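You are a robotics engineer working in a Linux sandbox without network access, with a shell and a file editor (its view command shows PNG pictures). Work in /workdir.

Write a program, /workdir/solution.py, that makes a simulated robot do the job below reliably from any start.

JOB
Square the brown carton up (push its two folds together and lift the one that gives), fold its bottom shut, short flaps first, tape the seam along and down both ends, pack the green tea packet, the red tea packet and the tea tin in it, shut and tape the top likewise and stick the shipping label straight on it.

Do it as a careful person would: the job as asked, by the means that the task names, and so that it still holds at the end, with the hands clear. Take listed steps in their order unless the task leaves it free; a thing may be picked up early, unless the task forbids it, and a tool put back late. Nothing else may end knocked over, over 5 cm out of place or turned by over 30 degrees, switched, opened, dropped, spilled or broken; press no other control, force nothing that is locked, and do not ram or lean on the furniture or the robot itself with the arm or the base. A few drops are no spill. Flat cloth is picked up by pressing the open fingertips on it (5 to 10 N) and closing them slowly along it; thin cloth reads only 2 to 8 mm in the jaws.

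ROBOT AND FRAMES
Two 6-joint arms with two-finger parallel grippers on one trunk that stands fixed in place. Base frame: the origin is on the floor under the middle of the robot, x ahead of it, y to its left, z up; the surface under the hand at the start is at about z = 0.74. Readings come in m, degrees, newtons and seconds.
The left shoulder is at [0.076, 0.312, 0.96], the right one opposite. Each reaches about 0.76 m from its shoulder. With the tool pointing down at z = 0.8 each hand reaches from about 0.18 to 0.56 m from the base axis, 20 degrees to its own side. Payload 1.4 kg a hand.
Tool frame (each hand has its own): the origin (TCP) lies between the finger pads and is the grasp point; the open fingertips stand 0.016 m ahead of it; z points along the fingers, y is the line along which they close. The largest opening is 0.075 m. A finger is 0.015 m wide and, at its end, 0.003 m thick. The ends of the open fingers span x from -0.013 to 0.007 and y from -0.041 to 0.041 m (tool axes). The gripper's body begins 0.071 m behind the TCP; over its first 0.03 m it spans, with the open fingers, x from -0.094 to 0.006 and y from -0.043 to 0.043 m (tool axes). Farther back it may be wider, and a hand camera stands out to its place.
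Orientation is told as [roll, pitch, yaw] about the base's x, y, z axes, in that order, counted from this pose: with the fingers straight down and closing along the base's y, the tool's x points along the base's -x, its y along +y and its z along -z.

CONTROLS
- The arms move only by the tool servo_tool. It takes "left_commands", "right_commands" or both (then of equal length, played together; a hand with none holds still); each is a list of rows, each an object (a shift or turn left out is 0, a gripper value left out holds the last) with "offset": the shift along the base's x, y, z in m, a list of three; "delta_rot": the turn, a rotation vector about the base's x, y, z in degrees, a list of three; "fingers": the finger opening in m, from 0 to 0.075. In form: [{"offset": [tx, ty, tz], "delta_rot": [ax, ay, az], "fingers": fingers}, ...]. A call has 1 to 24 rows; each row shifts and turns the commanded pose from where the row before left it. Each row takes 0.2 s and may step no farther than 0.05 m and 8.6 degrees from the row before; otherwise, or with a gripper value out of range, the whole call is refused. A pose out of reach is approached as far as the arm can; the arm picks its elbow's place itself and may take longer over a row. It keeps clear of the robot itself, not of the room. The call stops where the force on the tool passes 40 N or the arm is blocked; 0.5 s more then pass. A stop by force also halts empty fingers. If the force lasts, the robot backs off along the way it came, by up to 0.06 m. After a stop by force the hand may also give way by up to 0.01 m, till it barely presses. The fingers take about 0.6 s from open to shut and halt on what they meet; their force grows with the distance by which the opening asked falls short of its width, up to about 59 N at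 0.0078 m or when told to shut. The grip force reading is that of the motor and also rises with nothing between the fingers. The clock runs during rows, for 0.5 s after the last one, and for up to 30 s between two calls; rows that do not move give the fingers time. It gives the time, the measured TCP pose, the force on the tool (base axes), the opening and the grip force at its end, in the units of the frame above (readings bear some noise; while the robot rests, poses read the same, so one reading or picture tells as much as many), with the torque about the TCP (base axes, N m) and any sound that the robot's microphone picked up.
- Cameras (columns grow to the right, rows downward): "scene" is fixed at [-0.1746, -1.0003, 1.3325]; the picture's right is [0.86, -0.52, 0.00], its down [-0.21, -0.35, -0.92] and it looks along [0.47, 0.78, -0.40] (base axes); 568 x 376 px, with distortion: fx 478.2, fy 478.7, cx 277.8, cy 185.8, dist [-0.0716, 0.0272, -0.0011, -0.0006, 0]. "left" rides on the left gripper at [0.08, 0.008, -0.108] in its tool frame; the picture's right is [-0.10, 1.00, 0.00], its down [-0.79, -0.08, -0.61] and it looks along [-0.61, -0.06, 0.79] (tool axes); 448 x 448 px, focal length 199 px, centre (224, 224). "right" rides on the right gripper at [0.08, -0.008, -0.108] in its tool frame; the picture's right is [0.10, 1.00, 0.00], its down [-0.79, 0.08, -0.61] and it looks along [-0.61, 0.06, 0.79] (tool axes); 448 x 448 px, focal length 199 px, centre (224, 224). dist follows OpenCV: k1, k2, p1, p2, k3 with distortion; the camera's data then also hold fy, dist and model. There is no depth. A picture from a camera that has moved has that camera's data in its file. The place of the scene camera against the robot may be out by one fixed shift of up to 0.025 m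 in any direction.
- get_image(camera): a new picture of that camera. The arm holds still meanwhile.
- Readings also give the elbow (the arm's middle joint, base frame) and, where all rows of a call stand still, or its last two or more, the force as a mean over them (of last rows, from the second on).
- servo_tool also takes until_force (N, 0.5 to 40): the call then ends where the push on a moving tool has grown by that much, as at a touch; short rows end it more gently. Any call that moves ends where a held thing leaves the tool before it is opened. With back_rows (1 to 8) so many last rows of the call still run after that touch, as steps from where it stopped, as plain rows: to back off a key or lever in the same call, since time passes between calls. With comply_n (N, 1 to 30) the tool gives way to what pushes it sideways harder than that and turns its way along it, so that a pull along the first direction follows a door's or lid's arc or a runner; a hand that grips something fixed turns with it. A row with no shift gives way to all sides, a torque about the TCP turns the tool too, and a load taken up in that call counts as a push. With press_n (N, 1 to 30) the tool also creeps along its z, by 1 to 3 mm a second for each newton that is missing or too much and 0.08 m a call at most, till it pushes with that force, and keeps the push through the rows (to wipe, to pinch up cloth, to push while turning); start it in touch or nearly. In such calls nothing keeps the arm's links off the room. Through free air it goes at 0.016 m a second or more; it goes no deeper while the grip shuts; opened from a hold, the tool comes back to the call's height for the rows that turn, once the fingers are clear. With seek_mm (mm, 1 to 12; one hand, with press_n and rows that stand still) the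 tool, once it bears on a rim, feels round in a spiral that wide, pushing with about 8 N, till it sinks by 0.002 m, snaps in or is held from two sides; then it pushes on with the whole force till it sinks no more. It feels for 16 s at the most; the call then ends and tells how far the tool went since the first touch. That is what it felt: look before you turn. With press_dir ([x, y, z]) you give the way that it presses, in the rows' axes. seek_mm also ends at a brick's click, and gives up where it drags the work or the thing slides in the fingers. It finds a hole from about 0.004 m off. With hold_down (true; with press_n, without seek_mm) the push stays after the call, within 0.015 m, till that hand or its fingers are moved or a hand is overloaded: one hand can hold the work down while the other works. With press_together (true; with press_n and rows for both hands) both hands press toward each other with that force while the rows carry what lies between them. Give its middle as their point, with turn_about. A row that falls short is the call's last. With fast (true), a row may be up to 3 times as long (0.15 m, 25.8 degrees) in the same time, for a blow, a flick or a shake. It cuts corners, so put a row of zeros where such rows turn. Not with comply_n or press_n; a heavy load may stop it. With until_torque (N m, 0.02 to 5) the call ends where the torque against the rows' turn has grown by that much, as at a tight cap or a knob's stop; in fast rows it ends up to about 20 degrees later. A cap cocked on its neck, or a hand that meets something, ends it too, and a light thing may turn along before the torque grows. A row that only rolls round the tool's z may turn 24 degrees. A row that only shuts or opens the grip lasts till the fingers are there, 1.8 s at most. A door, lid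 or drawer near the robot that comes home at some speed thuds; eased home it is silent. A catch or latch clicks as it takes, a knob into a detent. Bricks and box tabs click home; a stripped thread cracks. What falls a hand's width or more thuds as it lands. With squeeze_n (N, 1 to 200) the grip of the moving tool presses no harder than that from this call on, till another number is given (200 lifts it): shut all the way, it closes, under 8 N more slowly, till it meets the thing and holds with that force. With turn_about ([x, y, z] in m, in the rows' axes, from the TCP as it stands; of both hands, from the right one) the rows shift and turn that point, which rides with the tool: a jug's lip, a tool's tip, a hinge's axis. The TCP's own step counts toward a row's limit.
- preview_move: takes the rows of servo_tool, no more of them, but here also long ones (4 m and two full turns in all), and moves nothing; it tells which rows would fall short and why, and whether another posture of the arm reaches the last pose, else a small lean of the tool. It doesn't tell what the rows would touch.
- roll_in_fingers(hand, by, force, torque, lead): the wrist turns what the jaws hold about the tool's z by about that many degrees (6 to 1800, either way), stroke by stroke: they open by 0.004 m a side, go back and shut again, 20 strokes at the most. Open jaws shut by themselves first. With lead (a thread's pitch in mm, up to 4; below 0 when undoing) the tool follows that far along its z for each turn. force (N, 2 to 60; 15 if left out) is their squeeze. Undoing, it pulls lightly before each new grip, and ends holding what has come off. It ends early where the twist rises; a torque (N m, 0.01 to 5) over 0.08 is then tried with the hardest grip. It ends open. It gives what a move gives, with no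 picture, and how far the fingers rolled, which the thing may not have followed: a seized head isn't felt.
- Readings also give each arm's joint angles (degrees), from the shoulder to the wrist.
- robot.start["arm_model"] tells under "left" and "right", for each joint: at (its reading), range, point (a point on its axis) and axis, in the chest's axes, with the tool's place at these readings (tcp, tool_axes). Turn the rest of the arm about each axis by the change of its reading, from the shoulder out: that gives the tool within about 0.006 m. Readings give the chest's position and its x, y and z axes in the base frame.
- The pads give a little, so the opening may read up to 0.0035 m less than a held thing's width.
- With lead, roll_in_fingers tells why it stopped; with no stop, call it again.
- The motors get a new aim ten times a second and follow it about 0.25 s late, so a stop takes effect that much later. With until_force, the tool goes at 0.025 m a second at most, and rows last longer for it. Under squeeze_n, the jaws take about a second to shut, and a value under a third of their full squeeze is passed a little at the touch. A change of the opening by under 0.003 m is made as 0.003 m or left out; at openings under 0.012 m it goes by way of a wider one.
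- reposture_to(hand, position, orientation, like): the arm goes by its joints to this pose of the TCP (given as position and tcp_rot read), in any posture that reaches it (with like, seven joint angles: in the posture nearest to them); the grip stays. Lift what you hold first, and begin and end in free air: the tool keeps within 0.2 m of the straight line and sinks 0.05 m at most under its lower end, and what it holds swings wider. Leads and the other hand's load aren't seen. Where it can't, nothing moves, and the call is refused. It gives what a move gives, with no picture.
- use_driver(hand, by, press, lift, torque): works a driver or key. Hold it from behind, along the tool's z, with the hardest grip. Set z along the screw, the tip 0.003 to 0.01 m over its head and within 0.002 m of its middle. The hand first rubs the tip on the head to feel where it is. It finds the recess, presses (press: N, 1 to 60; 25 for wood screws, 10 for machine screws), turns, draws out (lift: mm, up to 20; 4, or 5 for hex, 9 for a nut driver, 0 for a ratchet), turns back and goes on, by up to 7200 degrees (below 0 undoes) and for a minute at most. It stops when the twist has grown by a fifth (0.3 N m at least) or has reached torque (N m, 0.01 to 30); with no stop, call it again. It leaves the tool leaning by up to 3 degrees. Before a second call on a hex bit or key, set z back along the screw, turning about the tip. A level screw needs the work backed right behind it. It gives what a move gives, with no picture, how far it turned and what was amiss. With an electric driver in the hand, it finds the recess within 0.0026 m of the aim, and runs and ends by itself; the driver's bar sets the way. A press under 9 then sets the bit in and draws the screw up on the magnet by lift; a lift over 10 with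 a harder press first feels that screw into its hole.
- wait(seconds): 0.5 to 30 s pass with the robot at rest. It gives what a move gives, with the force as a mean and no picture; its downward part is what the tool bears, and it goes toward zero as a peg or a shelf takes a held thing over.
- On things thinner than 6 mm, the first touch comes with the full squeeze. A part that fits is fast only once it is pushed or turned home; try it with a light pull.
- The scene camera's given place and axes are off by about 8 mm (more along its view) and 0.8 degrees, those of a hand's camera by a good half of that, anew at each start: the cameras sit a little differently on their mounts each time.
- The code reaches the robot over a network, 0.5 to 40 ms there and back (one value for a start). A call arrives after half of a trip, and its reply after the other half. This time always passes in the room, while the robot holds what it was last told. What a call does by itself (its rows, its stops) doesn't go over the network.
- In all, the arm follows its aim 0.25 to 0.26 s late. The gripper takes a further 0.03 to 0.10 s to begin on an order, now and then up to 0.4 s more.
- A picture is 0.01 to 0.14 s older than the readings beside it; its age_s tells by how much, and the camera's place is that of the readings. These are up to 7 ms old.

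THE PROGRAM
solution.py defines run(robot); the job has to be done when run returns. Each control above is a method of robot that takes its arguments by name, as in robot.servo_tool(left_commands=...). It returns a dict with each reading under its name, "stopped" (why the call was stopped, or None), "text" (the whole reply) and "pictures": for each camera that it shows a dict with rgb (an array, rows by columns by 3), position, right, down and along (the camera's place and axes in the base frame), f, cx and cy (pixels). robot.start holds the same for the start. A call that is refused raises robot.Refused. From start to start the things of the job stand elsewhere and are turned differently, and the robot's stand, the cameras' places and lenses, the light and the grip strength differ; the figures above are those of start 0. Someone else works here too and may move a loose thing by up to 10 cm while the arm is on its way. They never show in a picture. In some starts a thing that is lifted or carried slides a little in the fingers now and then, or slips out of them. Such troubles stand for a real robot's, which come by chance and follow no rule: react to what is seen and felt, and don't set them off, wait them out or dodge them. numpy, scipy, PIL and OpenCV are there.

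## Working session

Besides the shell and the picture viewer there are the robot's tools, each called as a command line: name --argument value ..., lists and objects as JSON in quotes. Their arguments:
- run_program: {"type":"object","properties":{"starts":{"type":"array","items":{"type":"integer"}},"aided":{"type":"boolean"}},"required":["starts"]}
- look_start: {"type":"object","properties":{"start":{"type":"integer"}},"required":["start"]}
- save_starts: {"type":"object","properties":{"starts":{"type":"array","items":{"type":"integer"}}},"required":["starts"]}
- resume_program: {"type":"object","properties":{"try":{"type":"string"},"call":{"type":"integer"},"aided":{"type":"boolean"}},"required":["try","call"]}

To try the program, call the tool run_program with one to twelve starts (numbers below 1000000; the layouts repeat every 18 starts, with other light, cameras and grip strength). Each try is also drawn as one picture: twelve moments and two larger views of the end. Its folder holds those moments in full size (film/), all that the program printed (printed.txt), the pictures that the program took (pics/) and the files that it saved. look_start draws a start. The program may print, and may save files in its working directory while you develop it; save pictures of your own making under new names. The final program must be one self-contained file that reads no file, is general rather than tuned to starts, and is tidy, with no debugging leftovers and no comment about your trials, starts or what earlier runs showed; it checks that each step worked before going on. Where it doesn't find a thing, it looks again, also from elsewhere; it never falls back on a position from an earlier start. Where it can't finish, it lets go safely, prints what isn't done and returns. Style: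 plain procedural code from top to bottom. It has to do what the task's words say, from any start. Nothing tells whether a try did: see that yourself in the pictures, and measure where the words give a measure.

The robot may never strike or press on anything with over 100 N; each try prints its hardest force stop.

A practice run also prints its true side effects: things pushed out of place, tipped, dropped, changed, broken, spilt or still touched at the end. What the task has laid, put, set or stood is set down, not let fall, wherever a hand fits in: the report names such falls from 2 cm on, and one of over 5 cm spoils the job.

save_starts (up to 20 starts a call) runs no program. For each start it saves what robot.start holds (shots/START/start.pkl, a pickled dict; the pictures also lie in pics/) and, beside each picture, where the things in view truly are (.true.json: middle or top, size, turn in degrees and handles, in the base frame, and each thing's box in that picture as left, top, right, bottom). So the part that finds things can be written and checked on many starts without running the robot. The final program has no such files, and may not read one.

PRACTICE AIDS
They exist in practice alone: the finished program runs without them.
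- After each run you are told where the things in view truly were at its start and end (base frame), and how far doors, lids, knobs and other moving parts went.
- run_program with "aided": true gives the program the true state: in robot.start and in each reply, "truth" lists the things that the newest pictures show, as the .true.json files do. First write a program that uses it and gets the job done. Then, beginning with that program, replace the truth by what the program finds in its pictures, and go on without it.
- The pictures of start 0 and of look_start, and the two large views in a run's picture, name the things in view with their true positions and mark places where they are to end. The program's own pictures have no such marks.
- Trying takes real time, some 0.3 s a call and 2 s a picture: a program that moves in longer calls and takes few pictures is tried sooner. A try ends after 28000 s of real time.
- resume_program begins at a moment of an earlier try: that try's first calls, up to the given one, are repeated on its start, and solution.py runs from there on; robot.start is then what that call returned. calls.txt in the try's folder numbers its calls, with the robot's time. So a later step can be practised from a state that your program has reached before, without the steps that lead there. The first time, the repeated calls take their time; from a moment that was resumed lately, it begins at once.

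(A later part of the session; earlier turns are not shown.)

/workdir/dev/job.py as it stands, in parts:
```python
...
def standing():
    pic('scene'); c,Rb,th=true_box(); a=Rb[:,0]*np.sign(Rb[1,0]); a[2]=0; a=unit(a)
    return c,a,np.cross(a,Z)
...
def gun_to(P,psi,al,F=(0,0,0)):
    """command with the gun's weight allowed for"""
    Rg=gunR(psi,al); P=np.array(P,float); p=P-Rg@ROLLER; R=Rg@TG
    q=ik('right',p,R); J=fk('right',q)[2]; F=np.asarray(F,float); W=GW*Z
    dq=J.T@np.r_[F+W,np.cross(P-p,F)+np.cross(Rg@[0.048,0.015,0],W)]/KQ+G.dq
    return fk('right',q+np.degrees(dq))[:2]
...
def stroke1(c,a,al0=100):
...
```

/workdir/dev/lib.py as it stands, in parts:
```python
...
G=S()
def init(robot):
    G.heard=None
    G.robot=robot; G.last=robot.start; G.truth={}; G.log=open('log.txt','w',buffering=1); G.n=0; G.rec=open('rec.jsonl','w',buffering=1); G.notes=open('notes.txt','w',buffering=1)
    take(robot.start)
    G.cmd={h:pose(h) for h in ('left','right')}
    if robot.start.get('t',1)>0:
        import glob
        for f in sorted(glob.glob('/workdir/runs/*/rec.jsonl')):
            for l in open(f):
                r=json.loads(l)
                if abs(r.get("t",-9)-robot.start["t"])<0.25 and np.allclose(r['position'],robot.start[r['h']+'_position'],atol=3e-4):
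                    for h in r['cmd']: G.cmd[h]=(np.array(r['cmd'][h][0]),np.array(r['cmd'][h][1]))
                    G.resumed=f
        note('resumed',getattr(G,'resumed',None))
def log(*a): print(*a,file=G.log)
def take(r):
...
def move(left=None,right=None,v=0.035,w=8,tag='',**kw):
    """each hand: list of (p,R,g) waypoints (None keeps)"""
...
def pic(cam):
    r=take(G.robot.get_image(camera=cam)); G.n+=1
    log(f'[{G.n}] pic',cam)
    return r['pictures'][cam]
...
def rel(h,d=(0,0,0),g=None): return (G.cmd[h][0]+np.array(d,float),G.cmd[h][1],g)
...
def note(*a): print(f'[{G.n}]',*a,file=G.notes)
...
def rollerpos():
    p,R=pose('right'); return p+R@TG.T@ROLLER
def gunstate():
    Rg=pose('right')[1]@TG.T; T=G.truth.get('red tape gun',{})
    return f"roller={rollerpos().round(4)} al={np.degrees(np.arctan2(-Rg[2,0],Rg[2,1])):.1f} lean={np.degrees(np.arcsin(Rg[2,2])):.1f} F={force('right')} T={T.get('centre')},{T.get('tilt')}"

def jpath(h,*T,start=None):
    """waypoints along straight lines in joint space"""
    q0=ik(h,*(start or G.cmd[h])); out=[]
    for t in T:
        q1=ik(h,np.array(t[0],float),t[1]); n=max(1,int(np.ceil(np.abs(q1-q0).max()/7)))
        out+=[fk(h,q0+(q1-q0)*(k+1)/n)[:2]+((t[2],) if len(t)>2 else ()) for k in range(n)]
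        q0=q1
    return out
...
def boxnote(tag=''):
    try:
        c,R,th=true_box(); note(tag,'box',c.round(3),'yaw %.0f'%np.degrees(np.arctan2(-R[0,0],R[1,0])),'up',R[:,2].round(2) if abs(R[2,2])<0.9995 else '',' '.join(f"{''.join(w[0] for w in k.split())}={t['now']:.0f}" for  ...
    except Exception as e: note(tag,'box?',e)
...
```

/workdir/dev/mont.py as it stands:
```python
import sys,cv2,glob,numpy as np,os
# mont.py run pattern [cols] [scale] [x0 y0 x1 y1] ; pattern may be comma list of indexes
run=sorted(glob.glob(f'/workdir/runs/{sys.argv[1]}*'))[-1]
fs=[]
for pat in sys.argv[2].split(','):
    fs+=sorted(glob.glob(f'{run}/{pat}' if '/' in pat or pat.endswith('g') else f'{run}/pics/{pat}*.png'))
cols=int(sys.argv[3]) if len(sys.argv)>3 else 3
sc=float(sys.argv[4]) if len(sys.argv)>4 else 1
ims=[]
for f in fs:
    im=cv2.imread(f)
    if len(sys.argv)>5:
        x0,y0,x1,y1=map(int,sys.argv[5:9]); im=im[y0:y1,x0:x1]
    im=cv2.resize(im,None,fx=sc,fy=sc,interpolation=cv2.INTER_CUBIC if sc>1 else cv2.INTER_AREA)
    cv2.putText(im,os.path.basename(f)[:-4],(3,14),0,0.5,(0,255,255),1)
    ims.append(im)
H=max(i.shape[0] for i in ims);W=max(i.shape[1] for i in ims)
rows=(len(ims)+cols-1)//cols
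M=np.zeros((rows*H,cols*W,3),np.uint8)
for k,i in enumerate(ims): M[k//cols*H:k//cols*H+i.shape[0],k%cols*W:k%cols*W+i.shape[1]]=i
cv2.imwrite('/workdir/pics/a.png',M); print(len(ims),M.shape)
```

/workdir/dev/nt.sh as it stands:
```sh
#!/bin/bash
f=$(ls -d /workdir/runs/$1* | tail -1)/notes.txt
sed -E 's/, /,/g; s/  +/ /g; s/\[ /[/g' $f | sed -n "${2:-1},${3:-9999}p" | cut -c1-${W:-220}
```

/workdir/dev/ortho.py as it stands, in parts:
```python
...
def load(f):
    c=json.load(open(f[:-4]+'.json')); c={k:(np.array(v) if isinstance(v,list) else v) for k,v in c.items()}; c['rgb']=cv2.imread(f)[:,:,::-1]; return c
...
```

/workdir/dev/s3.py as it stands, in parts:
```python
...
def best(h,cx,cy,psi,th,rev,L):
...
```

View /workdir/start0/pics/000_scene.png

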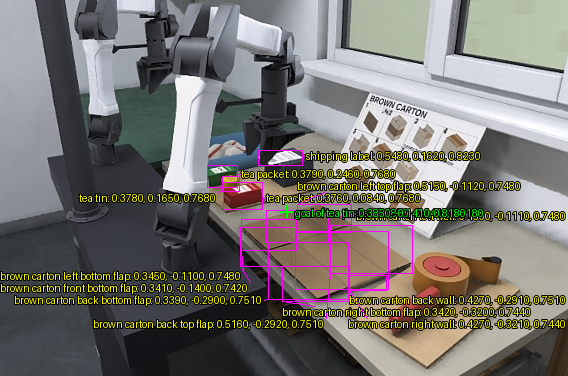

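```bash
cd /workdir; ls runs; ls runs/032_start0 runs/032_start0/pics; dev/nt.sh 032; python3 -c "
import json
for t in json.load(open('shots/0/pics/000_scene.true.json')): print(t)
" | cut -c1-400
```

```text
002_start6
003_start0
004_start0
005_start0
006_start0
007_start0
008_start0
009_start0
010_start0
011_start0
012_start0
013_start0
014_start0
015_start0
016_start0
017_start0
018_start0
019_start0
020_start0
021_start0
022_start0
023_start0
024_start0
025_start0
026_start0
027_start0
028_start0
029_start0
030_start0
031_start0
032_start0
runs/032_start0:
calls.txt
film
film.png
log.txt
notes.txt
pics
printed.txt
rec.jsonl
solution.py

runs/032_start0/pics:
143_scene.json
143_scene.png
167_scene.json
167_scene.png
173_scene.json
173_scene.png
174_left.json
174_left.png
178_scene.json
178_scene.png
183_scene.json
183_scene.png
[0] resumed /workdir/runs/027_start0/rec.jsonl
[8] roller=[0.6434 -0.4901 0.9099] al=115.2 lean=87.8 F=[0.9 -0.6 -6.3] T=[0.491,-0.503,0.912],4 0.0218
[12] held l tip=[0.4019 -0.102 0.9237] r=[0 -45 -56] F=[-4 8 21] r tip=[0.4558 -0.5296 0.8968] r=[0 20 -152] F=[1 0 -6]
[12] box [0.422 -0.161 0.866] yaw 22 up bbf=90 fbf=90 ftf=1 lbf=90 rbf=90 th 88.1
[15] settled [0.3 0.3 0.6 -2.9 0.1 1. ] roller=[0.4849 -0.3004 0.8664] al=99.5 lean=-0.7 F=[0.5 0.3 -1.7] T=[0.518,-0.376,0.992],94
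[16] 2 roller=[0.4777 -0.2709 0.8664] al=99.5 lean=-1.6 F=[4.6 -4.8 -2.2] T=[0.51,-0.349,0.991],95
[17] 5 roller=[0.4779 -0.268 0.8665] al=99.6 lean=-1.8 F=[4. -7. -3.5] T=[0.51,-0.348,0.991],95
[18] 8 roller=[0.4775 -0.2649 0.8676] al=100.2 lean=-1.9 F=[0.4 -8.3 -5. ] T=[0.511,-0.348,0.991],95
[19] 11 roller=[0.4767 -0.2598 0.8697] al=101.3 lean=-2.0 F=[4.5 -9.1 -3.1] T=[0.511,-0.347,0.992],95
[20] 0.02 roller=[0.4795 -0.2626 0.8875] al=101.1 lean=-2.2 F=[3.6 -5.2 -8.2] T=[0.512,-0.348,1.009],95
[21] 0.04 roller=[0.4797 -0.2641 0.9115] al=101.1 lean=-2.1 F=[-1.2 -1.6 -7.1] T=[0.512,-0.348,1.034],95
[22] 0.054 roller=[0.4803 -0.2576 0.9293] al=96.5 lean=-2.8 F=[0.6 -1.5 -4.4] T=[0.508,-0.33,1.057],96
[24] -0.118 roller=[0.4789 -0.2629 0.9346] al=95.4 lean=-2.2 F=[-1.2 0.2 -7.2] T=[0.506,-0.332,1.064],96
[25] -0.105 roller=[0.4707 -0.2485 0.9326] al=86.2 lean=-1.8 F=[3.1 -1.5 0.4] T=[0.49,-0.296,1.071],95
[26] -0.08 roller=[0.467 -0.2236 0.9342] al=75.6 lean=-2.7 F=[2.3 -0.3 5.2] T=[0.475,-0.248,1.079],96
[27] -0.05 roller=[0.4583 -0.1993 0.9347] al=74.7 lean=-2.8 F=[2.6 0.2 2.9] T=[0.465,-0.223,1.08],96
[28] -0.02 roller=[0.4465 -0.1708 0.9348] al=74.7 lean=-2.8 F=[3.3 -1.1 4.5] T=[0.454,-0.195,1.08],96
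[28] box [0.423 -0.16 0.866] yaw 22 up bbf=90 fbf=90 lbf=90 rbf=90 th 88.3
[31] left off box [0.422 -0.16 0.866] yaw 22 up bbf=90 fbf=53 ftf=1 lbf=90 rbf=90 th 88.0
[33] left away box [0.423 -0.16 0.866] yaw 22 up bbf=90 fbf=53 lbf=90 rbf=90 th 88.0
[35] 0.01 roller=[0.4308 -0.1296 0.9346] al=67.4 lean=-3.5 F=[-1.3 -1.5 5.9] T=[0.431,-0.138,1.081],97
[35] box [0.423 -0.16 0.866] yaw 22 up bbf=90 fbf=53 lbf=90 rbf=90 th 88.0
[36] 0.04 roller=[0.4191 -0.1037 0.9339] al=57.8 lean=-3.7 F=[-0.9 -3. 3.4] T=[0.411,-0.09,1.079],97
[36] box [0.423 -0.16 0.866] yaw 22 up bbf=90 fbf=53 lbf=90 rbf=90 th 88.0
[37] 0.07 roller=[0.4047 -0.0866 0.9325] al=46.3 lean=-2.5 F=[0.1 -3.2 6. ] T=[0.39,-0.044,1.07],96
[37] box [0.423 -0.16 0.866] yaw 22 up bbf=90 fbf=53 lbf=90 rbf=90 th 88.0
[38] 0.095 roller=[0.3902 -0.0734 0.9321] al=35.1 lean=-1.1 F=[0.9 -5.2 4.7] T=[0.371,-0.004,1.056],94
[38] box [0.423 -0.16 0.866] yaw 22 up bbf=90 fbf=53 ftf=1 lbf=90 rbf=90 th 88.0
time_s
things
```

```bash
cd /workdir; python3 dev/mont.py 032 143,167,173,174,178,183 3 1; python3 -c "
import json
for t in json.load(open('shots/0/pics/000_scene.true.json'))['things']: print(t)
" | cut -c1-420
```

```text
6 (896, 1704, 3)
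{'name': 'brown carton', 'centre': [0.43, -0.141, 0.742], 'size': [0.21, 0.101, 0.004], 'yaw': -91.0, 'tilt': 0, 'foot_top_z': [0.74, 0.743]}
{'name': 'tea packet', 'centre': [0.379, 0.246, 0.768], 'size': [0.052, 0.095, 0.04], 'yaw': -91.0, 'tilt': 0, 'foot_top_z': [0.748, 0.788], 'box': [207, 165, 237, 187]}
{'name': 'brown carton inside', 'top': [0.385, -0.141, 0.818], 'size': [0.198, 0.138], 'yaw': -91.0}
{'name': 'tea packet', 'centre': [0.376, 0.084, 0.768], 'size': [0.052, 0.095, 0.04], 'yaw': -91.0, 'tilt': 0, 'foot_top_z': [0.748, 0.788], 'box': [223, 182, 262, 209]}
{'name': 'tea tin', 'centre': [0.378, 0.165, 0.768], 'size': [0.05, 0.05, 0.041], 'yaw': -91.0, 'tilt': 0, 'foot_top_z': [0.748, 0.789], 'box': [222, 176, 239, 191]}
{'name': 'shipping label', 'centre': [0.548, 0.162, 0.823], 'size': [0.076, 0.114, 0.0], 'yaw': -91.0, 'tilt': 0, 'foot_top_z': [0.822, 0.824], 'box': [258, 150, 302, 165]}
{'name': 'brown carton left bottom flap', 'centre': [0.345, -0.11, 0.748], 'handles': [[0.315, -0.133, 0.749]], 'moves': 'turns', 'axis': [-0.02, -1.0, 0.03], 'pivot': [0.384, -0.11, 0.748], 'now': 0.0, 'shut_open': [90.0, 0.0], 'box': [241, 219, 296, 250]}
{'name': 'brown carton front bottom flap', 'centre': [0.341, -0.14, 0.742], 'handles': [[0.312, -0.105, 0.742]], 'moves': 'turns', 'axis': [0.02, 1.0, 0.0], 'pivot': [0.379, -0.14, 0.742], 'now': 0.0, 'shut_open': [90.0, 0.0], 'box': [240, 227, 291, 266]}
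{'name': 'brown carton left wall', 'centre': [0.43, -0.111, 0.748], 'moves': 'turns', 'axis': [-1.0, 0.02, 0.0], 'pivot': [0.429, -0.186, 0.749], 'now': 2.0, 'shut_open': [90.0, 0.0], 'box': [266, 210, 328, 242]}
{'name': 'brown carton back bottom flap', 'centre': [0.339, -0.29, 0.751], 'handles': [[0.308, -0.323, 0.751]], 'moves': 'turns', 'axis': [-0.02, -1.0, 0.0], 'pivot': [0.377, -0.29, 0.751], 'now': 0.0, 'shut_open': [90.0, 0.0], 'box': [268, 242, 348, 299]}
{'name': 'brown carton left top flap', 'centre': [0.515, -0.112, 0.748], 'handles': [[0.545, -0.113, 0.748]], 'moves': 'turns', 'axis': [0.02, 1.0, -0.03], 'pivot': [0.477, -0.112, 0.748], 'now': 0.0, 'shut_open': [90.0, 0.0], 'box': [297, 204, 351, 232]}
{'name': 'brown carton back wall', 'centre': [0.427, -0.291, 0.751], 'moves': 'turns', 'axis': [-1.0, 0.02, 0.0], 'pivot': [0.426, -0.396, 0.749], 'now': 178.0, 'shut_open': [90.0, 0.0], 'box': [295, 231, 388, 289]}
{'name': 'brown carton right bottom flap', 'centre': [0.342, -0.32, 0.744], 'handles': [[0.313, -0.295, 0.744]], 'moves': 'turns', 'axis': [0.02, 1.0, -0.03], 'pivot': [0.38, -0.32, 0.744], 'now': -0.0, 'shut_open': [90.0, 0.0], 'box': [282, 266, 349, 301]}
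{'name': 'brown carton front top flap', 'centre': [0.519, -0.143, 0.742], 'handles': [[0.548, -0.143, 0.742]], 'moves': 'turns', 'axis': [-0.02, -1.0, 0.0], 'pivot': [0.48, -0.142, 0.742], 'now': 0.0, 'shut_open': [90.0, 0.0]}
{'name': 'brown carton right wall', 'centre': [0.427, -0.321, 0.744], 'moves': 'turns', 'axis': [-1.0, 0.02, 0.0], 'pivot': [0.428, -0.246, 0.743], 'now': 2.0, 'shut_open': [90.0, 0.0], 'box': [349, 275, 386, 290]}
{'name': 'brown carton back top flap', 'centre': [0.516, -0.292, 0.751], 'handles': [[0.546, -0.293, 0.751]], 'moves': 'turns', 'axis': [0.02, 1.0, 0.0], 'pivot': [0.478, -0.292, 0.751], 'now': 0.0, 'shut_open': [90.0, 0.0], 'box': [330, 225, 412, 273]}
```

View /workdir/pics/a.png

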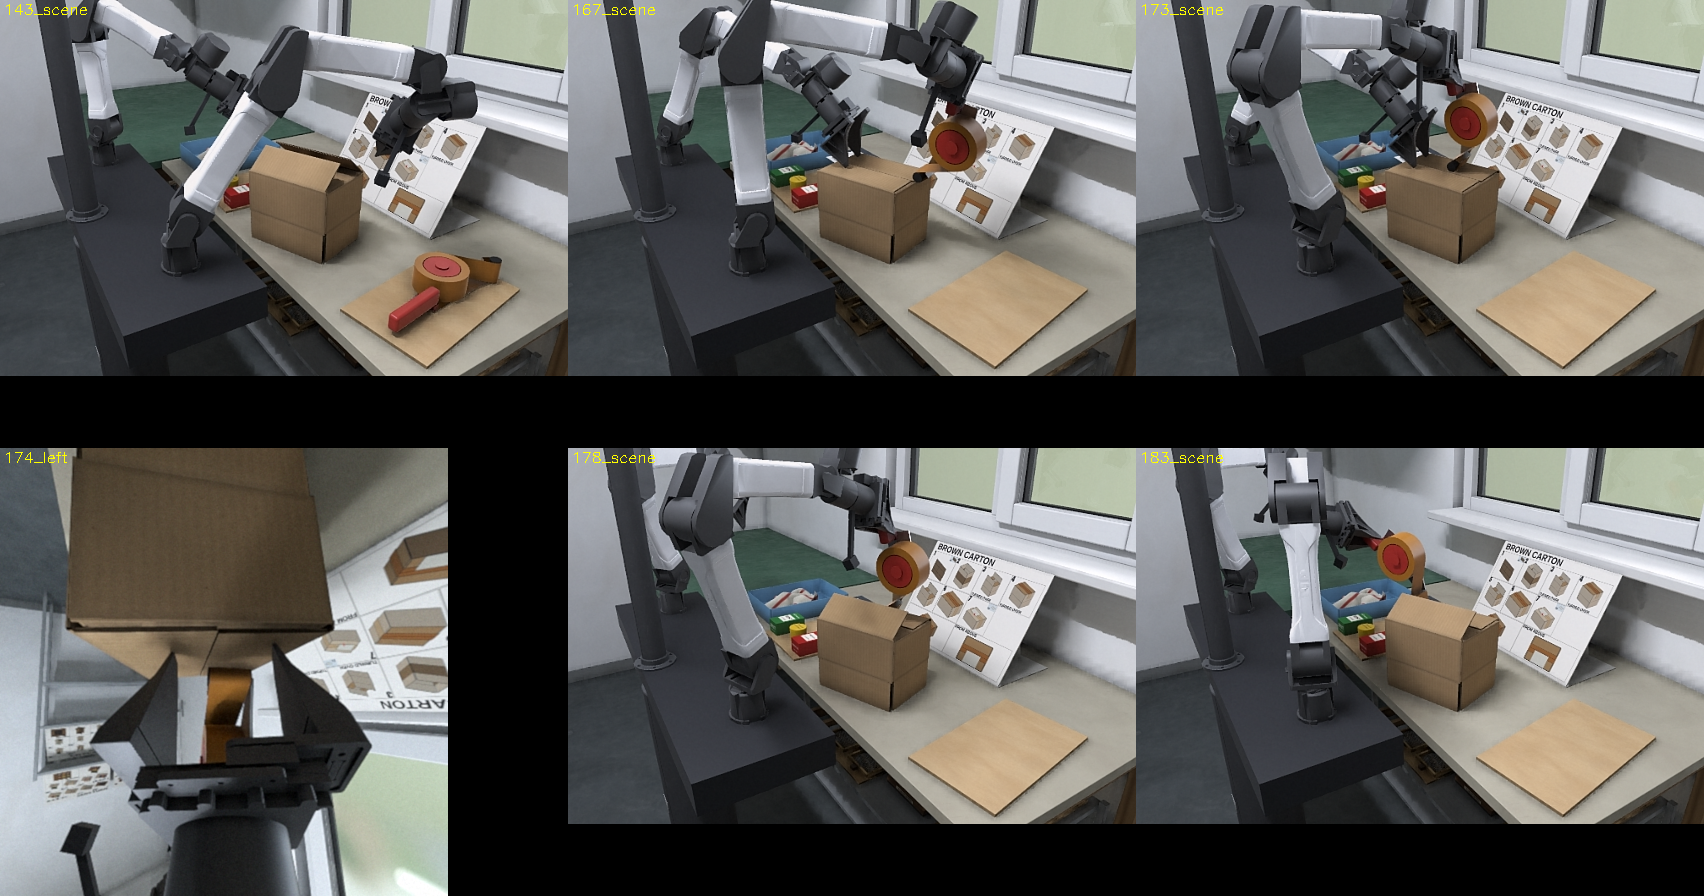

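```bash
cd /workdir; cat > solution.py <<'E'
import sys; sys.path.insert(0,'/workdir/dev')
from job import *
def run(robot):
    init(robot)
    c,a,f=standing(); psi=np.degrees(np.arctan2(a[1],a[0]))
    G.dq=np.radians([0.1,0.3,0.5,-1.3,-1.0,0.0])
    c=c-0.017*f
    stroke1(c,a,90)
    move(left=[rel('left',[0,0,0.02]),rel('left',0.01*a+0.07*Z)],v=0.01); boxnote('left off')
    move(left=jpath('left',(np.array([0.3,0.45,1.05]),rot([0,-40,20])))); boxnote('left away'); pic('scene')
    for s,al in ((0.01,65),(0.04,55),(0.07,45),(0.095,35)):
        move(right=gun_to(c+s*a+0.064*Z,psi,al,-8*Z),v=0.008); note(s,gunstate()); boxnote()
    pic('scene')
E
sed -n 120,128p runs/032_start0/calls.txt
```

```text
120 261.5 s servo_tool
121 262.4 s servo_tool
122 263.1 s servo_tool
123 265.5 s servo_tool
124 270.9 s servo_tool
125 271.8 s servo_tool
126 272.5 s servo_tool
127 274.4 s servo_tool
128 275.5 s servo_tool
```

resume_program --try "032_start0" --call 123 --aided true

```text
start 0: the program ran to its end; ended at 306 s after 26 calls; force stops 0; side effects: order gun is still touched; picture: runs/033_start0/film.png
truly, at the start (base frame, m): brown carton middle [0.43, -0.141, 0.742], turned -91.0 degrees; tea packet middle [0.379, 0.246, 0.768], turned -91.0 degrees; brown carton inside top [0.385, -0.141, 0.818], turned -91.0 degrees; tea packet middle [0.376, 0.084, 0.768], turned -91.0 degrees; tea tin middle [0.378, 0.165, 0.768], turned -91.0 degrees; shipping label middle [0.548, 0.162, 0.823], turned -91.0 degrees; brown carton left bottom flap middle [0.345, -0.11, 0.748], turned to 0.0 degrees (shut 90.0, open 0.0); brown carton front bottom flap middle [0.341, -0.14, 0.742], turned to 0.0 degrees (shut 90.0, open 0.0); brown carton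 left wall middle [0.43, -0.111, 0.748], turned to 2.0 degrees (shut 90.0, open 0.0); brown carton back bottom flap middle [0.339, -0.29, 0.751], turned to 0.0 degrees (shut 90.0, open 0.0); brown carton left top flap middle [0.515, -0.112, 0.748], turned to 0.0 degrees (shut 90.0, open 0.0); brown carton back wall middle [0.427, -0.291, 0.751], turned to 178.0 degrees (shut 90.0, open 0.0); brown carton right bottom flap middle [0.342, -0.32, 0.744], turned to -0.0 degrees (shut 90.0, open 0.0); brown carton front top flap middle [0.519, -0.143, 0.742], turned to 0.0 degrees (shut 90.0, open 0.0); brown carton right wall middle [0.427, -0.321, 0.744], turned to 2.0 degrees (shut 90.0, open 0.0); brown carton back top flap middle [0.516, -0.292, 0.751], turned to 0.0 degrees (shut 90.0, open 0.0)
truly, at the end (base frame, m): brown carton middle [0.35, -0.187, 0.866], turned -68.0 degrees; tea packet middle [0.379, 0.246, 0.768], turned -91.0 degrees; brown carton inside top [0.421, -0.158, 0.911], turned -68.0 degrees; tea packet middle [0.377, 0.084, 0.768], turned -91.0 degrees; tea tin middle [0.378, 0.165, 0.768], turned -91.0 degrees; shipping label middle [0.548, 0.162, 0.823], turned -91.0 degrees; red tape gun middle [0.349, -0.017, 1.057], turned -63.0 degrees; brown carton left bottom flap middle [0.395, -0.097, 0.913], turned to 90.0 degrees (shut 90.0, open 0.0); brown carton left wall middle [0.382, -0.061, 0.866], turned to 88.3 degrees (shut 90.0, open 0.0); brown carton front bottom flap middle [0.386, -0.172, 0.917], turned to 90.3 degrees (shut 90.0, open 0.0); brown carton back bottom flap middle [0.459, -0.147, 0.917], turned to 90.2 degrees (shut 90.0, open 0.0); brown carton back wall middle [0.494, -0.133, 0.866], turned to 91.7 degrees (shut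 90.0, open 0.0); brown carton left top flap middle [0.382, -0.061, 0.781], turned to -0.0 degrees (shut 90.0, open 0.0); brown carton right bottom flap middle [0.449, -0.223, 0.913], turned to 90.0 degrees (shut 90.0, open 0.0); tea towel middle [0.479, 0.396, 0.768], its own corners [[0.487, 0.495, 0.749], [0.587, 0.453, 0.745], [0.543, 0.396, 0.775], [0.363, 0.404, 0.745]], 17% lying open; washing tub middle [0.496, 0.415, 0.77], turned -90.0 degrees
truly, parts that move: brown carton left bottom flap turns from 90 (shut) to 0 (open) degrees: 0 at the start, 0 to 90 on the way, 90 at the end; brown carton front bottom flap turns from 90 (shut) to 0 (open) degrees: 0 at the start, 0 to 90.3 on the way, 90.3 at the end; brown carton left wall turns from 90 (shut) to 0 (open) degrees: 2 at the start, 2 to 88.3 on the way, 88.3 at the end; brown carton back bottom flap turns from 90 (shut) to 0 (open) degrees: 0 at the start, 0 to 90.3 on the way, 90.2 at the end; brown carton left top flap turns from 90 (shut) to 0 (open) degrees: 0 at the start, 0 to 0 on the way, -0 at the end; brown carton back wall turns from 90 (shut) to 0 (open) degrees: 178 at the start, 91.7 to 178 on the way, 91.7 at the end; brown carton right bottom flap turns from 90 (shut) to 0 (open) degrees: -0 at the start, -0 to 90 on the way, 90 at the end; brown carton front top flap turns from 90 (shut) to 0 (open) degrees: 0 at the start, 0 to 1.3 on the way, 1 at the end
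```

```bash
cd /workdir; dev/nt.sh 033; ls runs/033*/pics; python3 dev/mont.py 033 '*' 3 1
```

```text
[0] resumed /workdir/runs/032_start0/rec.jsonl
[4] settled [0.3 -0.2 0.6 -2.9 -1.8 0.7] roller=[0.4692 -0.308 0.8678] al=89.2 lean=-0.9 F=[4.1 -1.9 -2.2] T=[0.49,-0.362,1.002],94
[5] 2 roller=[0.4591 -0.2792 0.8687] al=89.3 lean=-1.2 F=[4.6 -3.7 -1.7] T=[0.479,-0.335,1.002],94
[6] HEARD rip ['heard']
[6] 5 roller=[0.4604 -0.276 0.8689] al=89.6 lean=-1.7 F=[4.2 -5.4 -2.1] T=[0.48,-0.335,1.002],95
[7] HEARD rip ['heard']
[7] 0.02 roller=[0.4648 -0.273 0.8919] al=90.4 lean=-2.3 F=[1.4 -4.2 -6.6] T=[0.484,-0.335,1.025],95
[8] HEARD rip ['heard']
[8] 0.04 roller=[0.4642 -0.2745 0.9099] al=90.4 lean=-2.3 F=[1.8 -3.2 -6.6] T=[0.483,-0.336,1.043],95
[9] 0.054 roller=[0.4643 -0.2688 0.9294] al=86.0 lean=-3.1 F=[0.8 -1.7 -5.6] T=[0.478,-0.319,1.065],96
[11] -0.118 roller=[0.4657 -0.2857 0.9337] al=92.8 lean=-1.9 F=[-4.3 2.4 -7.1] T=[0.487,-0.347,1.064],95
[12] HEARD rip ['heard']
[12] -0.105 roller=[0.4543 -0.2681 0.9324] al=84.2 lean=-1.1 F=[3. -2.7 0.1] T=[0.469,-0.312,1.07],94
[13] -0.08 roller=[0.451 -0.2647 0.9333] al=70.7 lean=-1.2 F=[4.5 -3.3 2.1] T=[0.455,-0.279,1.077],94
[14] HEARD rip ['heard']
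[14] -0.05 roller=[0.4422 -0.2188 0.9363] al=73.2 lean=-2.8 F=[2.1 -0.8 4.3] T=[0.445,-0.24,1.08],96
[15] HEARD rip ['heard']
[15] -0.02 roller=[0.4325 -0.186 0.9366] al=74.0 lean=-3.1 F=[0.1 -0.7 2.4] T=[0.436,-0.209,1.08],96
[15] box [0.423 -0.16 0.866] yaw 22 up bbf=90 fbf=90 lbf=90 rbf=90 th 88.3
[18] left off box [0.422 -0.16 0.866] yaw 22 up bbf=90 fbf=90 ftf=1 lbf=90 rbf=90 th 88.3
[20] left away box [0.422 -0.16 0.866] yaw 22 up bbf=90 fbf=90 lbf=90 rbf=90 th 88.3
[22] HEARD rip,rip ['heard']
[22] 0.01 roller=[0.4158 -0.1471 0.9364] al=66.6 lean=-3.6 F=[-0.7 -1.5 2. ] T=[0.412,-0.154,1.081],97
[22] box [0.422 -0.16 0.866] yaw 22 up bbf=90 fbf=90 lbf=90 rbf=90 th 88.3
[23] HEARD rip,rip ['heard']
[23] 0.04 roller=[0.3997 -0.118 0.936 ] al=57.5 lean=-3.6 F=[-0.1 -2.4 3. ] T=[0.39,-0.104,1.079],96
[23] box [0.422 -0.16 0.866] yaw 22 up bbf=90 fbf=90 lbf=90 rbf=90 th 88.3
[24] HEARD rip ['heard']
[24] 0.07 roller=[0.3836 -0.0998 0.9343] al=45.8 lean=-2.8 F=[0. -3.7 4.2] T=[0.368,-0.057,1.07],95
[24] box [0.422 -0.16 0.866] yaw 22 up bbf=90 fbf=90 lbf=90 rbf=90 th 88.3
[25] HEARD rip ['heard']
[25] 0.095 roller=[0.3699 -0.0838 0.9335] al=35.2 lean=-2.0 F=[0.7 -3.6 3.6] T=[0.349,-0.017,1.057],94
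[25] box [0.422 -0.16 0.866] yaw 22 up bbf=90 fbf=90 lbf=90 rbf=90 th 88.3
157_scene.json
157_scene.png
167_scene.json
167_scene.png
173_scene.json
173_scene.png
174_left.json
174_left.png
178_scene.json
178_scene.png
183_scene.json
183_scene.png
6 (896, 1704, 3)
```

View /workdir/pics/a.png

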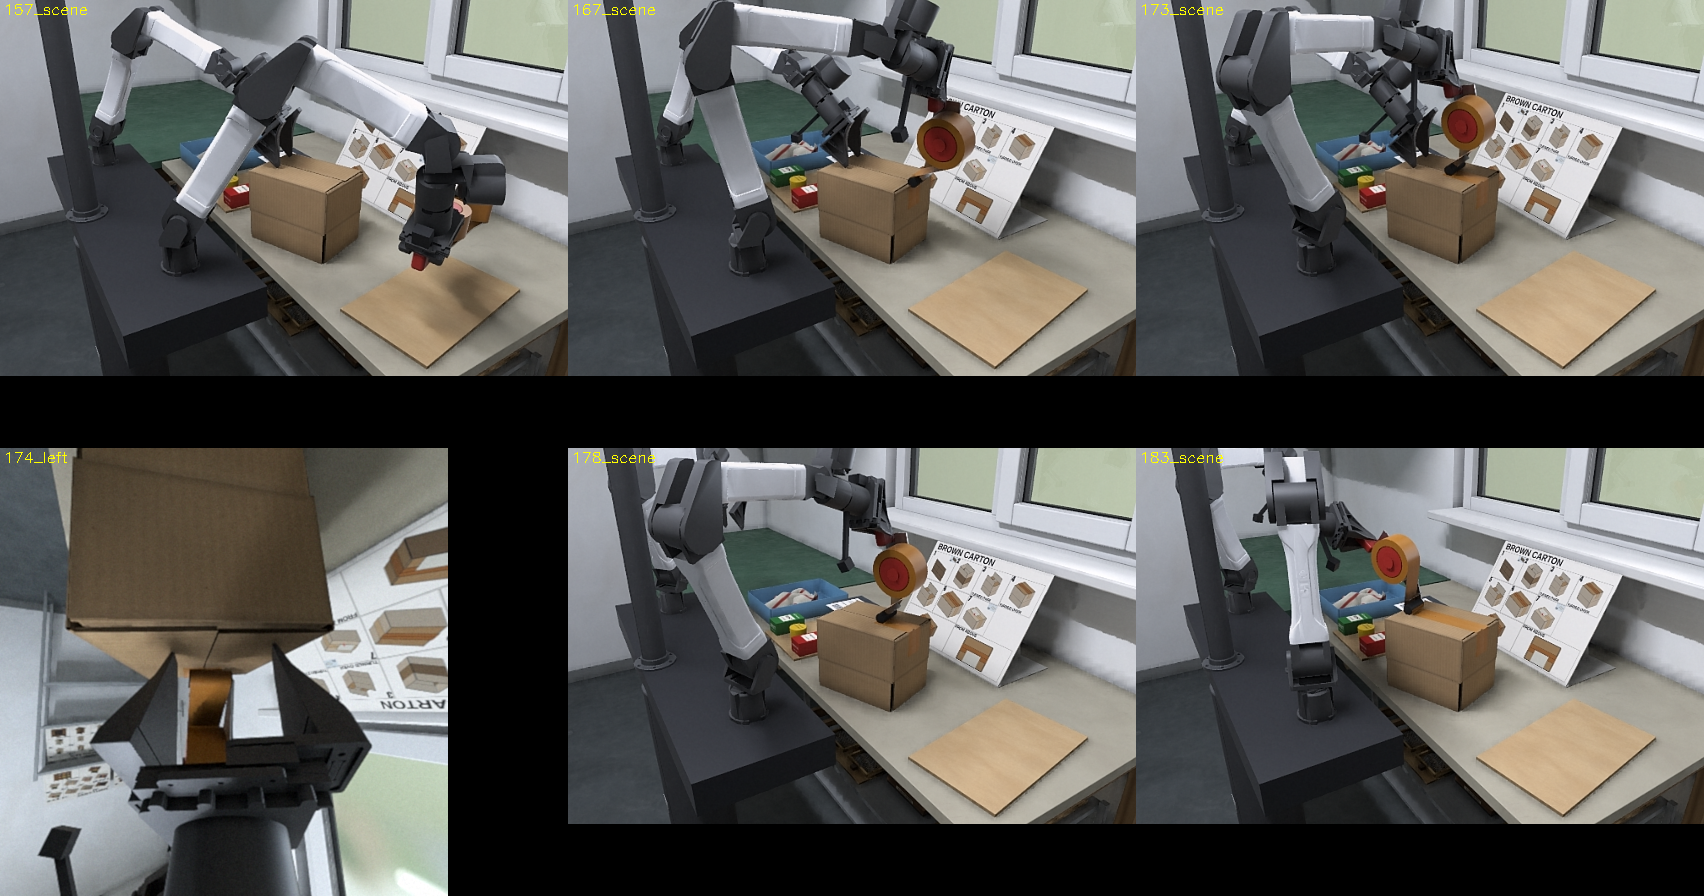

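```bash
cd /workdir; python3 dev/mont.py 033 178,183 2 4 220 80 400 280; tail -3 runs/033_start0/calls.txt
```

```text
2 (800, 1440, 3)
147 303.7 s servo_tool
148 305.8 s servo_tool
149 305.9 s get_image
```

View /workdir/pics/a.png

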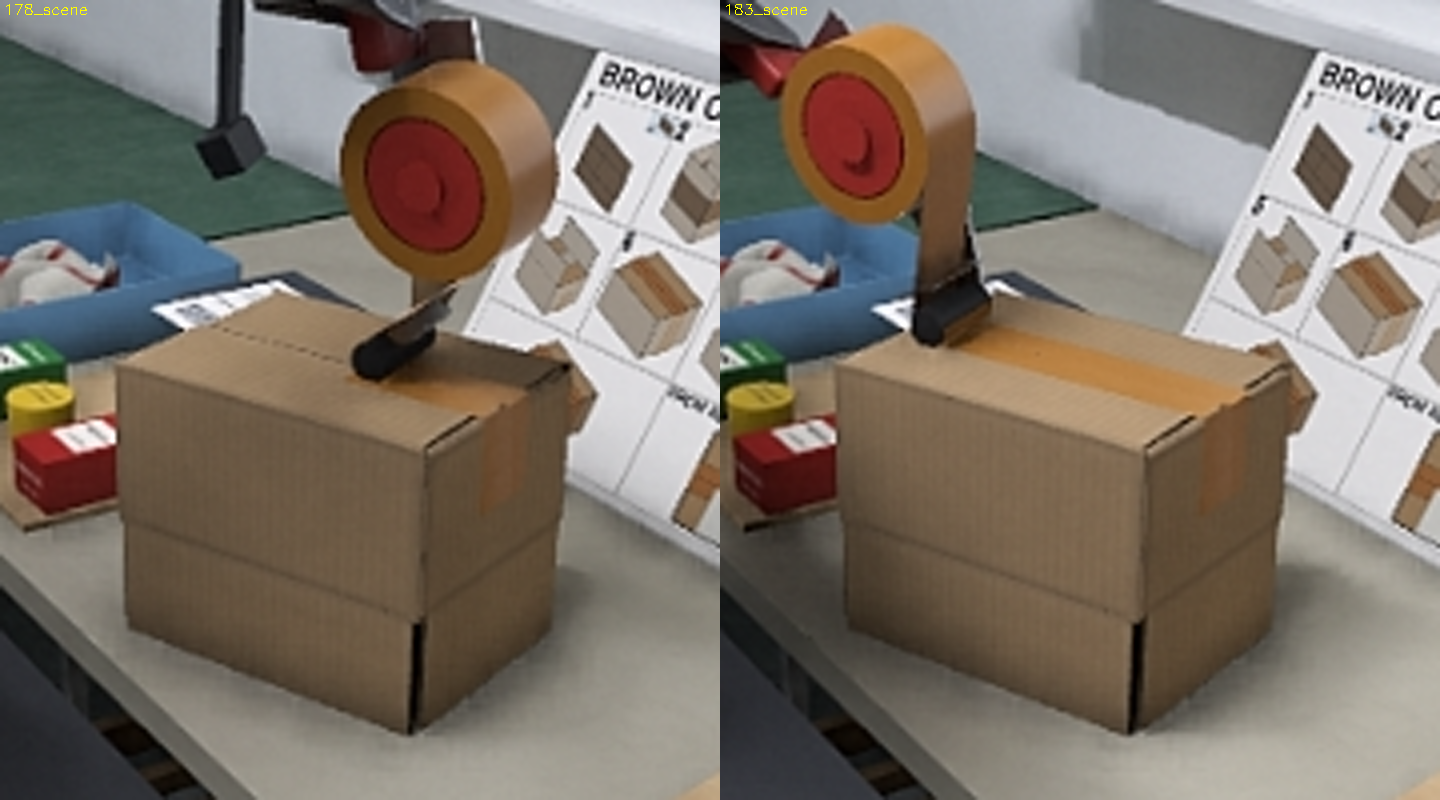

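```bash
cd /workdir; cat > solution.py <<'E'
import sys; sys.path.insert(0,'/workdir/dev')
from job import *
def run(robot):
    init(robot)
    c,a,f=standing(); psi=np.degrees(np.arctan2(a[1],a[0]))
    G.dq=np.radians([0.3,-0.2,0.6,-2.9,-1.8,0.7])
    c0=c; c=c-0.017*f
    def st(tag):
        d=rollerpos()-c0; note(tag,'s %.3f f %.3f z %.3f'%(d@a,d@f,d[2]),gunstate().split('] ',1)[1]); boxnote()
    for s,z,al,F in ((0.11,0.064,28,5),(0.122,0.062,22,3),(0.126,0.05,20,2),(0.122,0.035,20,2),(0.12,0.02,20,2),(0.118,0.005,20,2),(0.116,-0.005,20,2)):
        move(right=gun_to(c+s*a+z*Z,psi,al,-F*Z),v=0.006); st(s)
    pic('scene'); pic('right')
    for al in (30,40,50,60):
        move(right=gun_to(c+0.116*a-0.005*Z,psi,al),v=0.008,w=4); st(al)
    pic('scene')
    move(right=gun_to(c+0.16*a+0.0*Z,psi,55),v=0.008,w=4); st('away')
    pic('scene')
E
python3 dev/dry.py 033 149 0.422 -0.16 0.866 112
```

```text
ok 17 calls 17 s
```

resume_program --try "033_start0" --call 149 --aided true

```text
start 0: the program ran to its end; ended at 323 s after 17 calls; force stops 0; side effects: order gun is still touched; picture: runs/034_start0/film.png
truly, at the start (base frame, m): brown carton middle [0.43, -0.141, 0.742], turned -91.0 degrees; tea packet middle [0.379, 0.246, 0.768], turned -91.0 degrees; brown carton inside top [0.385, -0.141, 0.818], turned -91.0 degrees; tea packet middle [0.376, 0.084, 0.768], turned -91.0 degrees; tea tin middle [0.378, 0.165, 0.768], turned -91.0 degrees; shipping label middle [0.548, 0.162, 0.823], turned -91.0 degrees; brown carton left bottom flap middle [0.345, -0.11, 0.748], turned to 0.0 degrees (shut 90.0, open 0.0); brown carton front bottom flap middle [0.341, -0.14, 0.742], turned to 0.0 degrees (shut 90.0, open 0.0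); brown carton left wall middle [0.43, -0.111, 0.748], turned to 2.0 degrees (shut 90.0, open 0.0); brown carton back bottom flap middle [0.339, -0.29, 0.751], turned to 0.0 degrees (shut 90.0, open 0.0); brown carton left top flap middle [0.515, -0.112, 0.748], turned to 0.0 degrees (shut 90.0, open 0.0); brown carton back wall middle [0.427, -0.291, 0.751], turned to 178.0 degrees (shut 90.0, open 0.0); brown carton right bottom flap middle [0.342, -0.32, 0.744], turned to -0.0 degrees (shut 90.0, open 0.0); brown carton front top flap middle [0.519, -0.143, 0.742], turned to 0.0 degrees (shut 90.0, open 0.0); brown carton right wall middle [0.427, -0.321, 0.744], turned to 2.0 degrees (shut 90.0, open 0.0); brown carton back top flap middle [0.516, -0.292, 0.751], turned to 0.0 degrees (shut 90.0, open 0.0)
truly, at the end (base frame, m): brown carton middle [0.354, -0.197, 0.866], turned -66.0 degrees; tea packet middle [0.379, 0.246, 0.768], turned -91.0 degrees; brown carton inside top [0.424, -0.166, 0.911], turned -66.0 degrees; tea packet middle [0.377, 0.084, 0.768], turned -91.0 degrees; tea tin middle [0.378, 0.165, 0.768], turned -91.0 degrees; shipping label middle [0.548, 0.162, 0.823], turned -91.0 degrees; red tape gun middle [0.338, 0.03, 1.004], turned -54.0 degrees; brown carton left bottom flap middle [0.397, -0.105, 0.913], turned to 90.0 degrees (shut 90.0, open 0.0); brown carton left wall middle [0.383, -0.07, 0.866], turned to 88.2 degrees (shut 90.0, open 0.0); brown carton front bottom flap middle [0.389, -0.181, 0.917], turned to 90.3 degrees (shut 90.0, open 0.0); brown carton back bottom flap middle [0.461, -0.155, 0.917], turned to 90.1 degrees (shut 90.0, open 0.0); brown carton left top flap middle [0.383, -0.07, 0.782], turned to -0.0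 degrees (shut 90.0, open 0.0); brown carton back wall middle [0.496, -0.139, 0.866], turned to 91.8 degrees (shut 90.0, open 0.0); tea towel middle [0.479, 0.396, 0.768], its own corners [[0.487, 0.495, 0.749], [0.587, 0.453, 0.745], [0.543, 0.396, 0.775], [0.363, 0.404, 0.745]], 17% lying open; brown carton right bottom flap middle [0.453, -0.231, 0.913], turned to 90.0 degrees (shut 90.0, open 0.0); parts board middle [0.478, 0.163, 0.744], turned -91.0 degrees
truly, parts that move: brown carton left bottom flap turns from 90 (shut) to 0 (open) degrees: 0 at the start, 0 to 90 on the way, 90 at the end; brown carton front bottom flap turns from 90 (shut) to 0 (open) degrees: 0 at the start, 0 to 90.3 on the way, 90.3 at the end; brown carton left wall turns from 90 (shut) to 0 (open) degrees: 2 at the start, 2 to 88.3 on the way, 88.2 at the end; brown carton back bottom flap turns from 90 (shut) to 0 (open) degrees: 0 at the start, 0 to 90.3 on the way, 90.1 at the end; brown carton left top flap turns from 90 (shut) to 0 (open) degrees: 0 at the start, 0 to 0 on the way, -0 at the end; brown carton back wall turns from 90 (shut) to 0 (open) degrees: 178 at the start, 91.7 to 178 on the way, 91.8 at the end; brown carton right bottom flap turns from 90 (shut) to 0 (open) degrees: -0 at the start, -0 to 90 on the way, 90 at the end; brown carton front top flap turns from 90 (shut) to 0 (open) degrees: 0 at the start, 0 to 1.4 on the way, 1.4 at the end
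```

```bash
cd /workdir; dev/nt.sh 034; python3 dev/mont.py 034 '*' 3 1
```

```text
[0] resumed None
[2] HEARD rip ['heard']
[2] 0.11 s 0.111 f -0.017 z 0.064 al=29.5 lean=-2.4 F=[-0.8 -4.8 6. ] T=[0.333,0.017,1.047],93
[2] box [0.421 -0.155 0.87 ] yaw 23 up [0.01 -0.03 -1. ] bbf=90 fbf=90 lbf=90 rbf=90 th 88.2
[3] 0.122 s 0.127 f -0.018 z 0.063 al=23.9 lean=-2.3 F=[0.4 -4. 4.5] T=[0.323,0.043,1.037],93
[3] box [0.417 -0.145 0.877] yaw 23 up [0.04 -0.1 -0.99] bbf=90 fbf=90 lbf=90 rbf=90 th 88.2
[4] 0.126 s 0.124 f -0.022 z 0.063 al=19.4 lean=-1.5 F=[0.4 0. 6.2] T=[0.32,0.048,1.028],92
[4] box [0.418 -0.15 0.874] yaw 23 up [0.03 -0.07 -1. ] bbf=90 fbf=90 lbf=90 rbf=90 th 88.2
[5] 0.122 s 0.159 f -0.004 z 0.006 al=30.7 lean=-4.1 F=[-1.3 0.6 -1.4] T=[0.321,0.065,0.989],95
[5] box [0.425 -0.168 0.866] yaw 24 up bbf=90 fbf=90 lbf=90 th 88.2
[6] 0.12 s 0.161 f -0.002 z -0.013 al=32.1 lean=-4.5 F=[-1.2 -1.6 -2.1] T=[0.323,0.064,0.972],95
[6] box [0.425 -0.168 0.866] yaw 24 up bbf=90 fbf=90 lbf=90 th 88.2
[7] HEARD snap ['heard']
[7] 0.118 s 0.160 f -0.002 z -0.027 al=32.3 lean=-4.6 F=[-1. 0.3 -1.5] T=[0.323,0.062,0.959],96
[7] box [0.425 -0.168 0.866] yaw 24 up bbf=90 fbf=90 lbf=90 th 88.2
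[8] 0.116 s 0.159 f -0.003 z -0.038 al=32.4 lean=-4.5 F=[0. 0.5 -3. ] T=[0.324,0.061,0.949],96
[8] box [0.425 -0.168 0.866] yaw 24 up bbf=90 fbf=90 lbf=90 th 88.2
[11] 30 s 0.153 f -0.003 z -0.026 al=39.1 lean=-4.4 F=[0.4 4.7 -4.9] T=[0.331,0.041,0.969],95
[11] box [0.425 -0.168 0.866] yaw 24 up bbf=90 fbf=90 lbf=90 th 88.2
[12] 40 s 0.155 f 0.002 z -0.018 al=48.7 lean=-4.9 F=[0.1 5.5 -4.4] T=[0.341,0.021,0.986],96
[12] box [0.425 -0.168 0.866] yaw 24 up bbf=90 fbf=90 lbf=90 rbf=90 th 88.2
[13] 50 s 0.156 f 0.005 z -0.013 al=58.4 lean=-5.2 F=[1.3 3.3 -4.4] T=[0.35,-0.001,0.997],96
[13] box [0.425 -0.168 0.866] yaw 24 up bbf=90 fbf=90 ftf=1 lbf=90 rbf=90 th 88.2
[14] 60 s 0.156 f 0.007 z -0.008 al=68.3 lean=-5.0 F=[2.1 3.8 -3.4] T=[0.36,-0.025,1.004],96
[14] box [0.425 -0.168 0.866] yaw 24 up bbf=90 fbf=90 ftf=1 lbf=90 rbf=90 th 88.2
[16] away s 0.208 f 0.005 z -0.008 al=64.5 lean=-4.7 F=[-1.1 -4.6 -5.7] T=[0.338,0.031,1.004],96
[16] box [0.425 -0.168 0.866] yaw 24 up bbf=90 fbf=90 lbf=90 rbf=90 th 88.2
6 (896, 1704, 3)
```

View /workdir/pics/a.png

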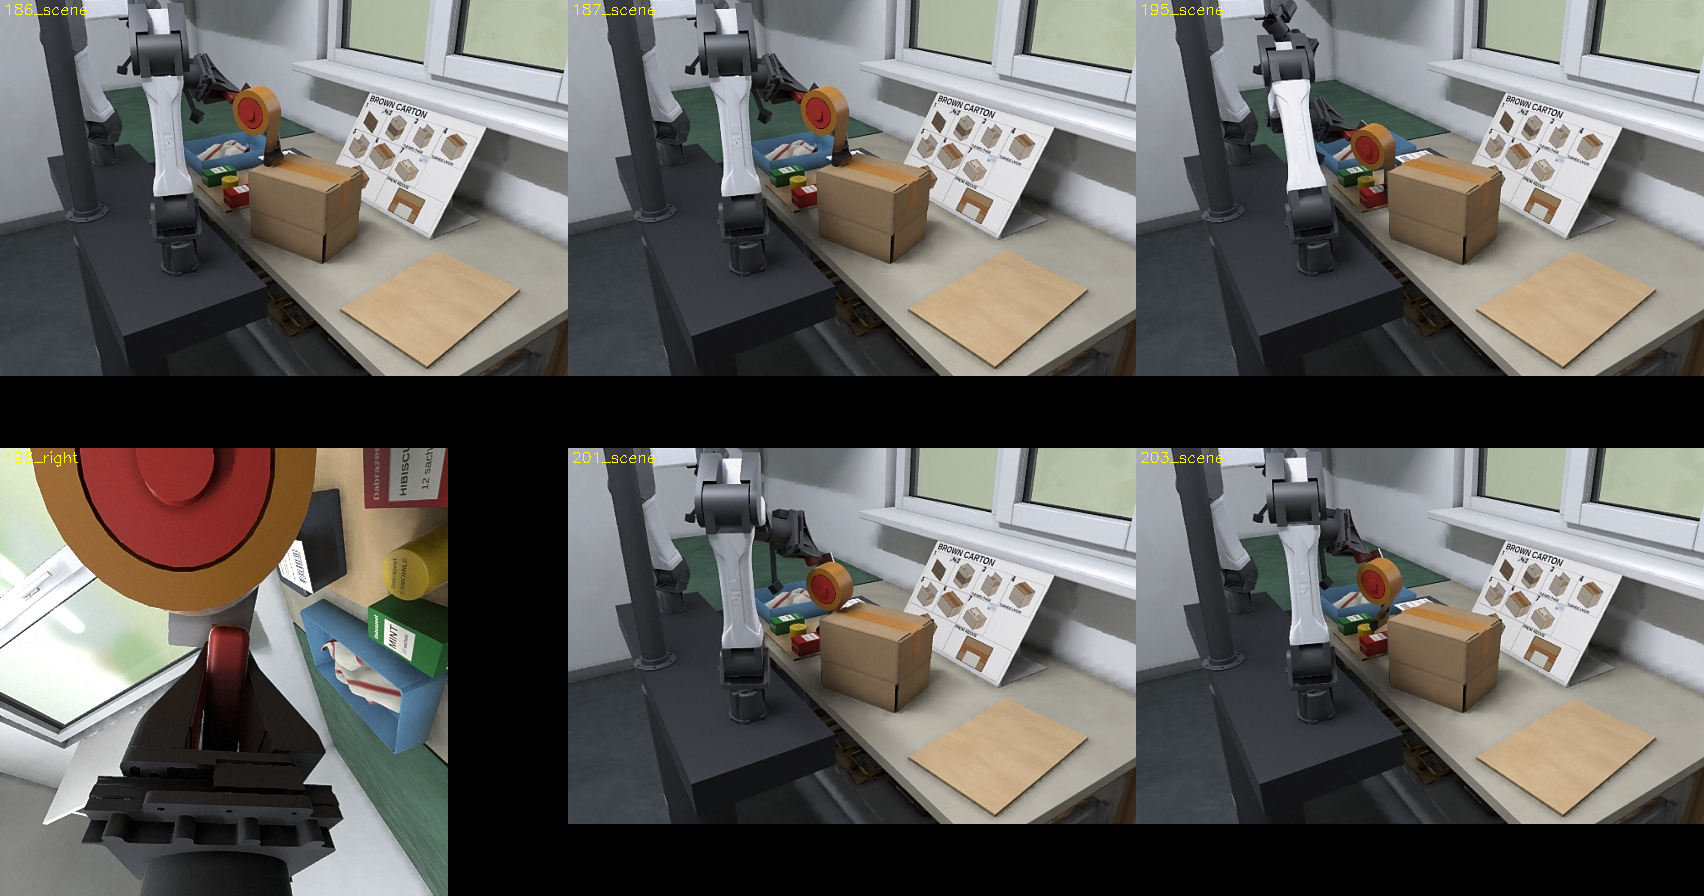

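```bash
cd /workdir; python3 - <<'E'
s=open('dev/lib.py').read()
old=s[s.index("        for f in sorted(glob.glob('/workdir/runs/*/rec.jsonl')):"):s.index("def log(*a)")]
new='''        best=(9,None,None)
        for f in sorted(glob.glob('/workdir/runs/*/rec.jsonl')):
            for l in open(f):
                r=json.loads(l); dt=robot.start["t"]-r.get("t",-9)
                if -0.1<dt<0.9 and 'cmd' in r:
                    e=np.linalg.norm(np.subtract(r['position'],robot.start[r['h']+'_position']))+0.002*abs(dt)
                    if e<=best[0]: best=(e,f,r)
        if best[0]<0.006:
            for h in best[2]['cmd']: G.cmd[h]=(np.array(best[2]['cmd'][h][0]),np.array(best[2]['cmd'][h][1]))
        note('resumed',best[:2])
'''
open('dev/lib.py','w').write(s.replace(old,new))
E
tail -2 runs/033_start0/rec.jsonl | cut -c1-100; tail -3 runs/034_start0/calls.txt; sed -n 147,151p runs/034_start0/calls.txt
```

```text
{"t": 303.7, "cmd": {"left": [[0.29999999999999993, 0.45, 1.05], [[-0.7198463103929542, -0.342020143
{"t": 305.8, "cmd": {"left": [[0.29999999999999993, 0.45, 1.05], [[-0.7198463103929542, -0.342020143
164 321.2 s get_image
165 323.4 s servo_tool
166 323.4 s get_image
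147 303.5 s servo_tool
148 305.6 s servo_tool
149 305.7 s get_image
150 305.7 s get_image
151 307.8 s servo_tool
```

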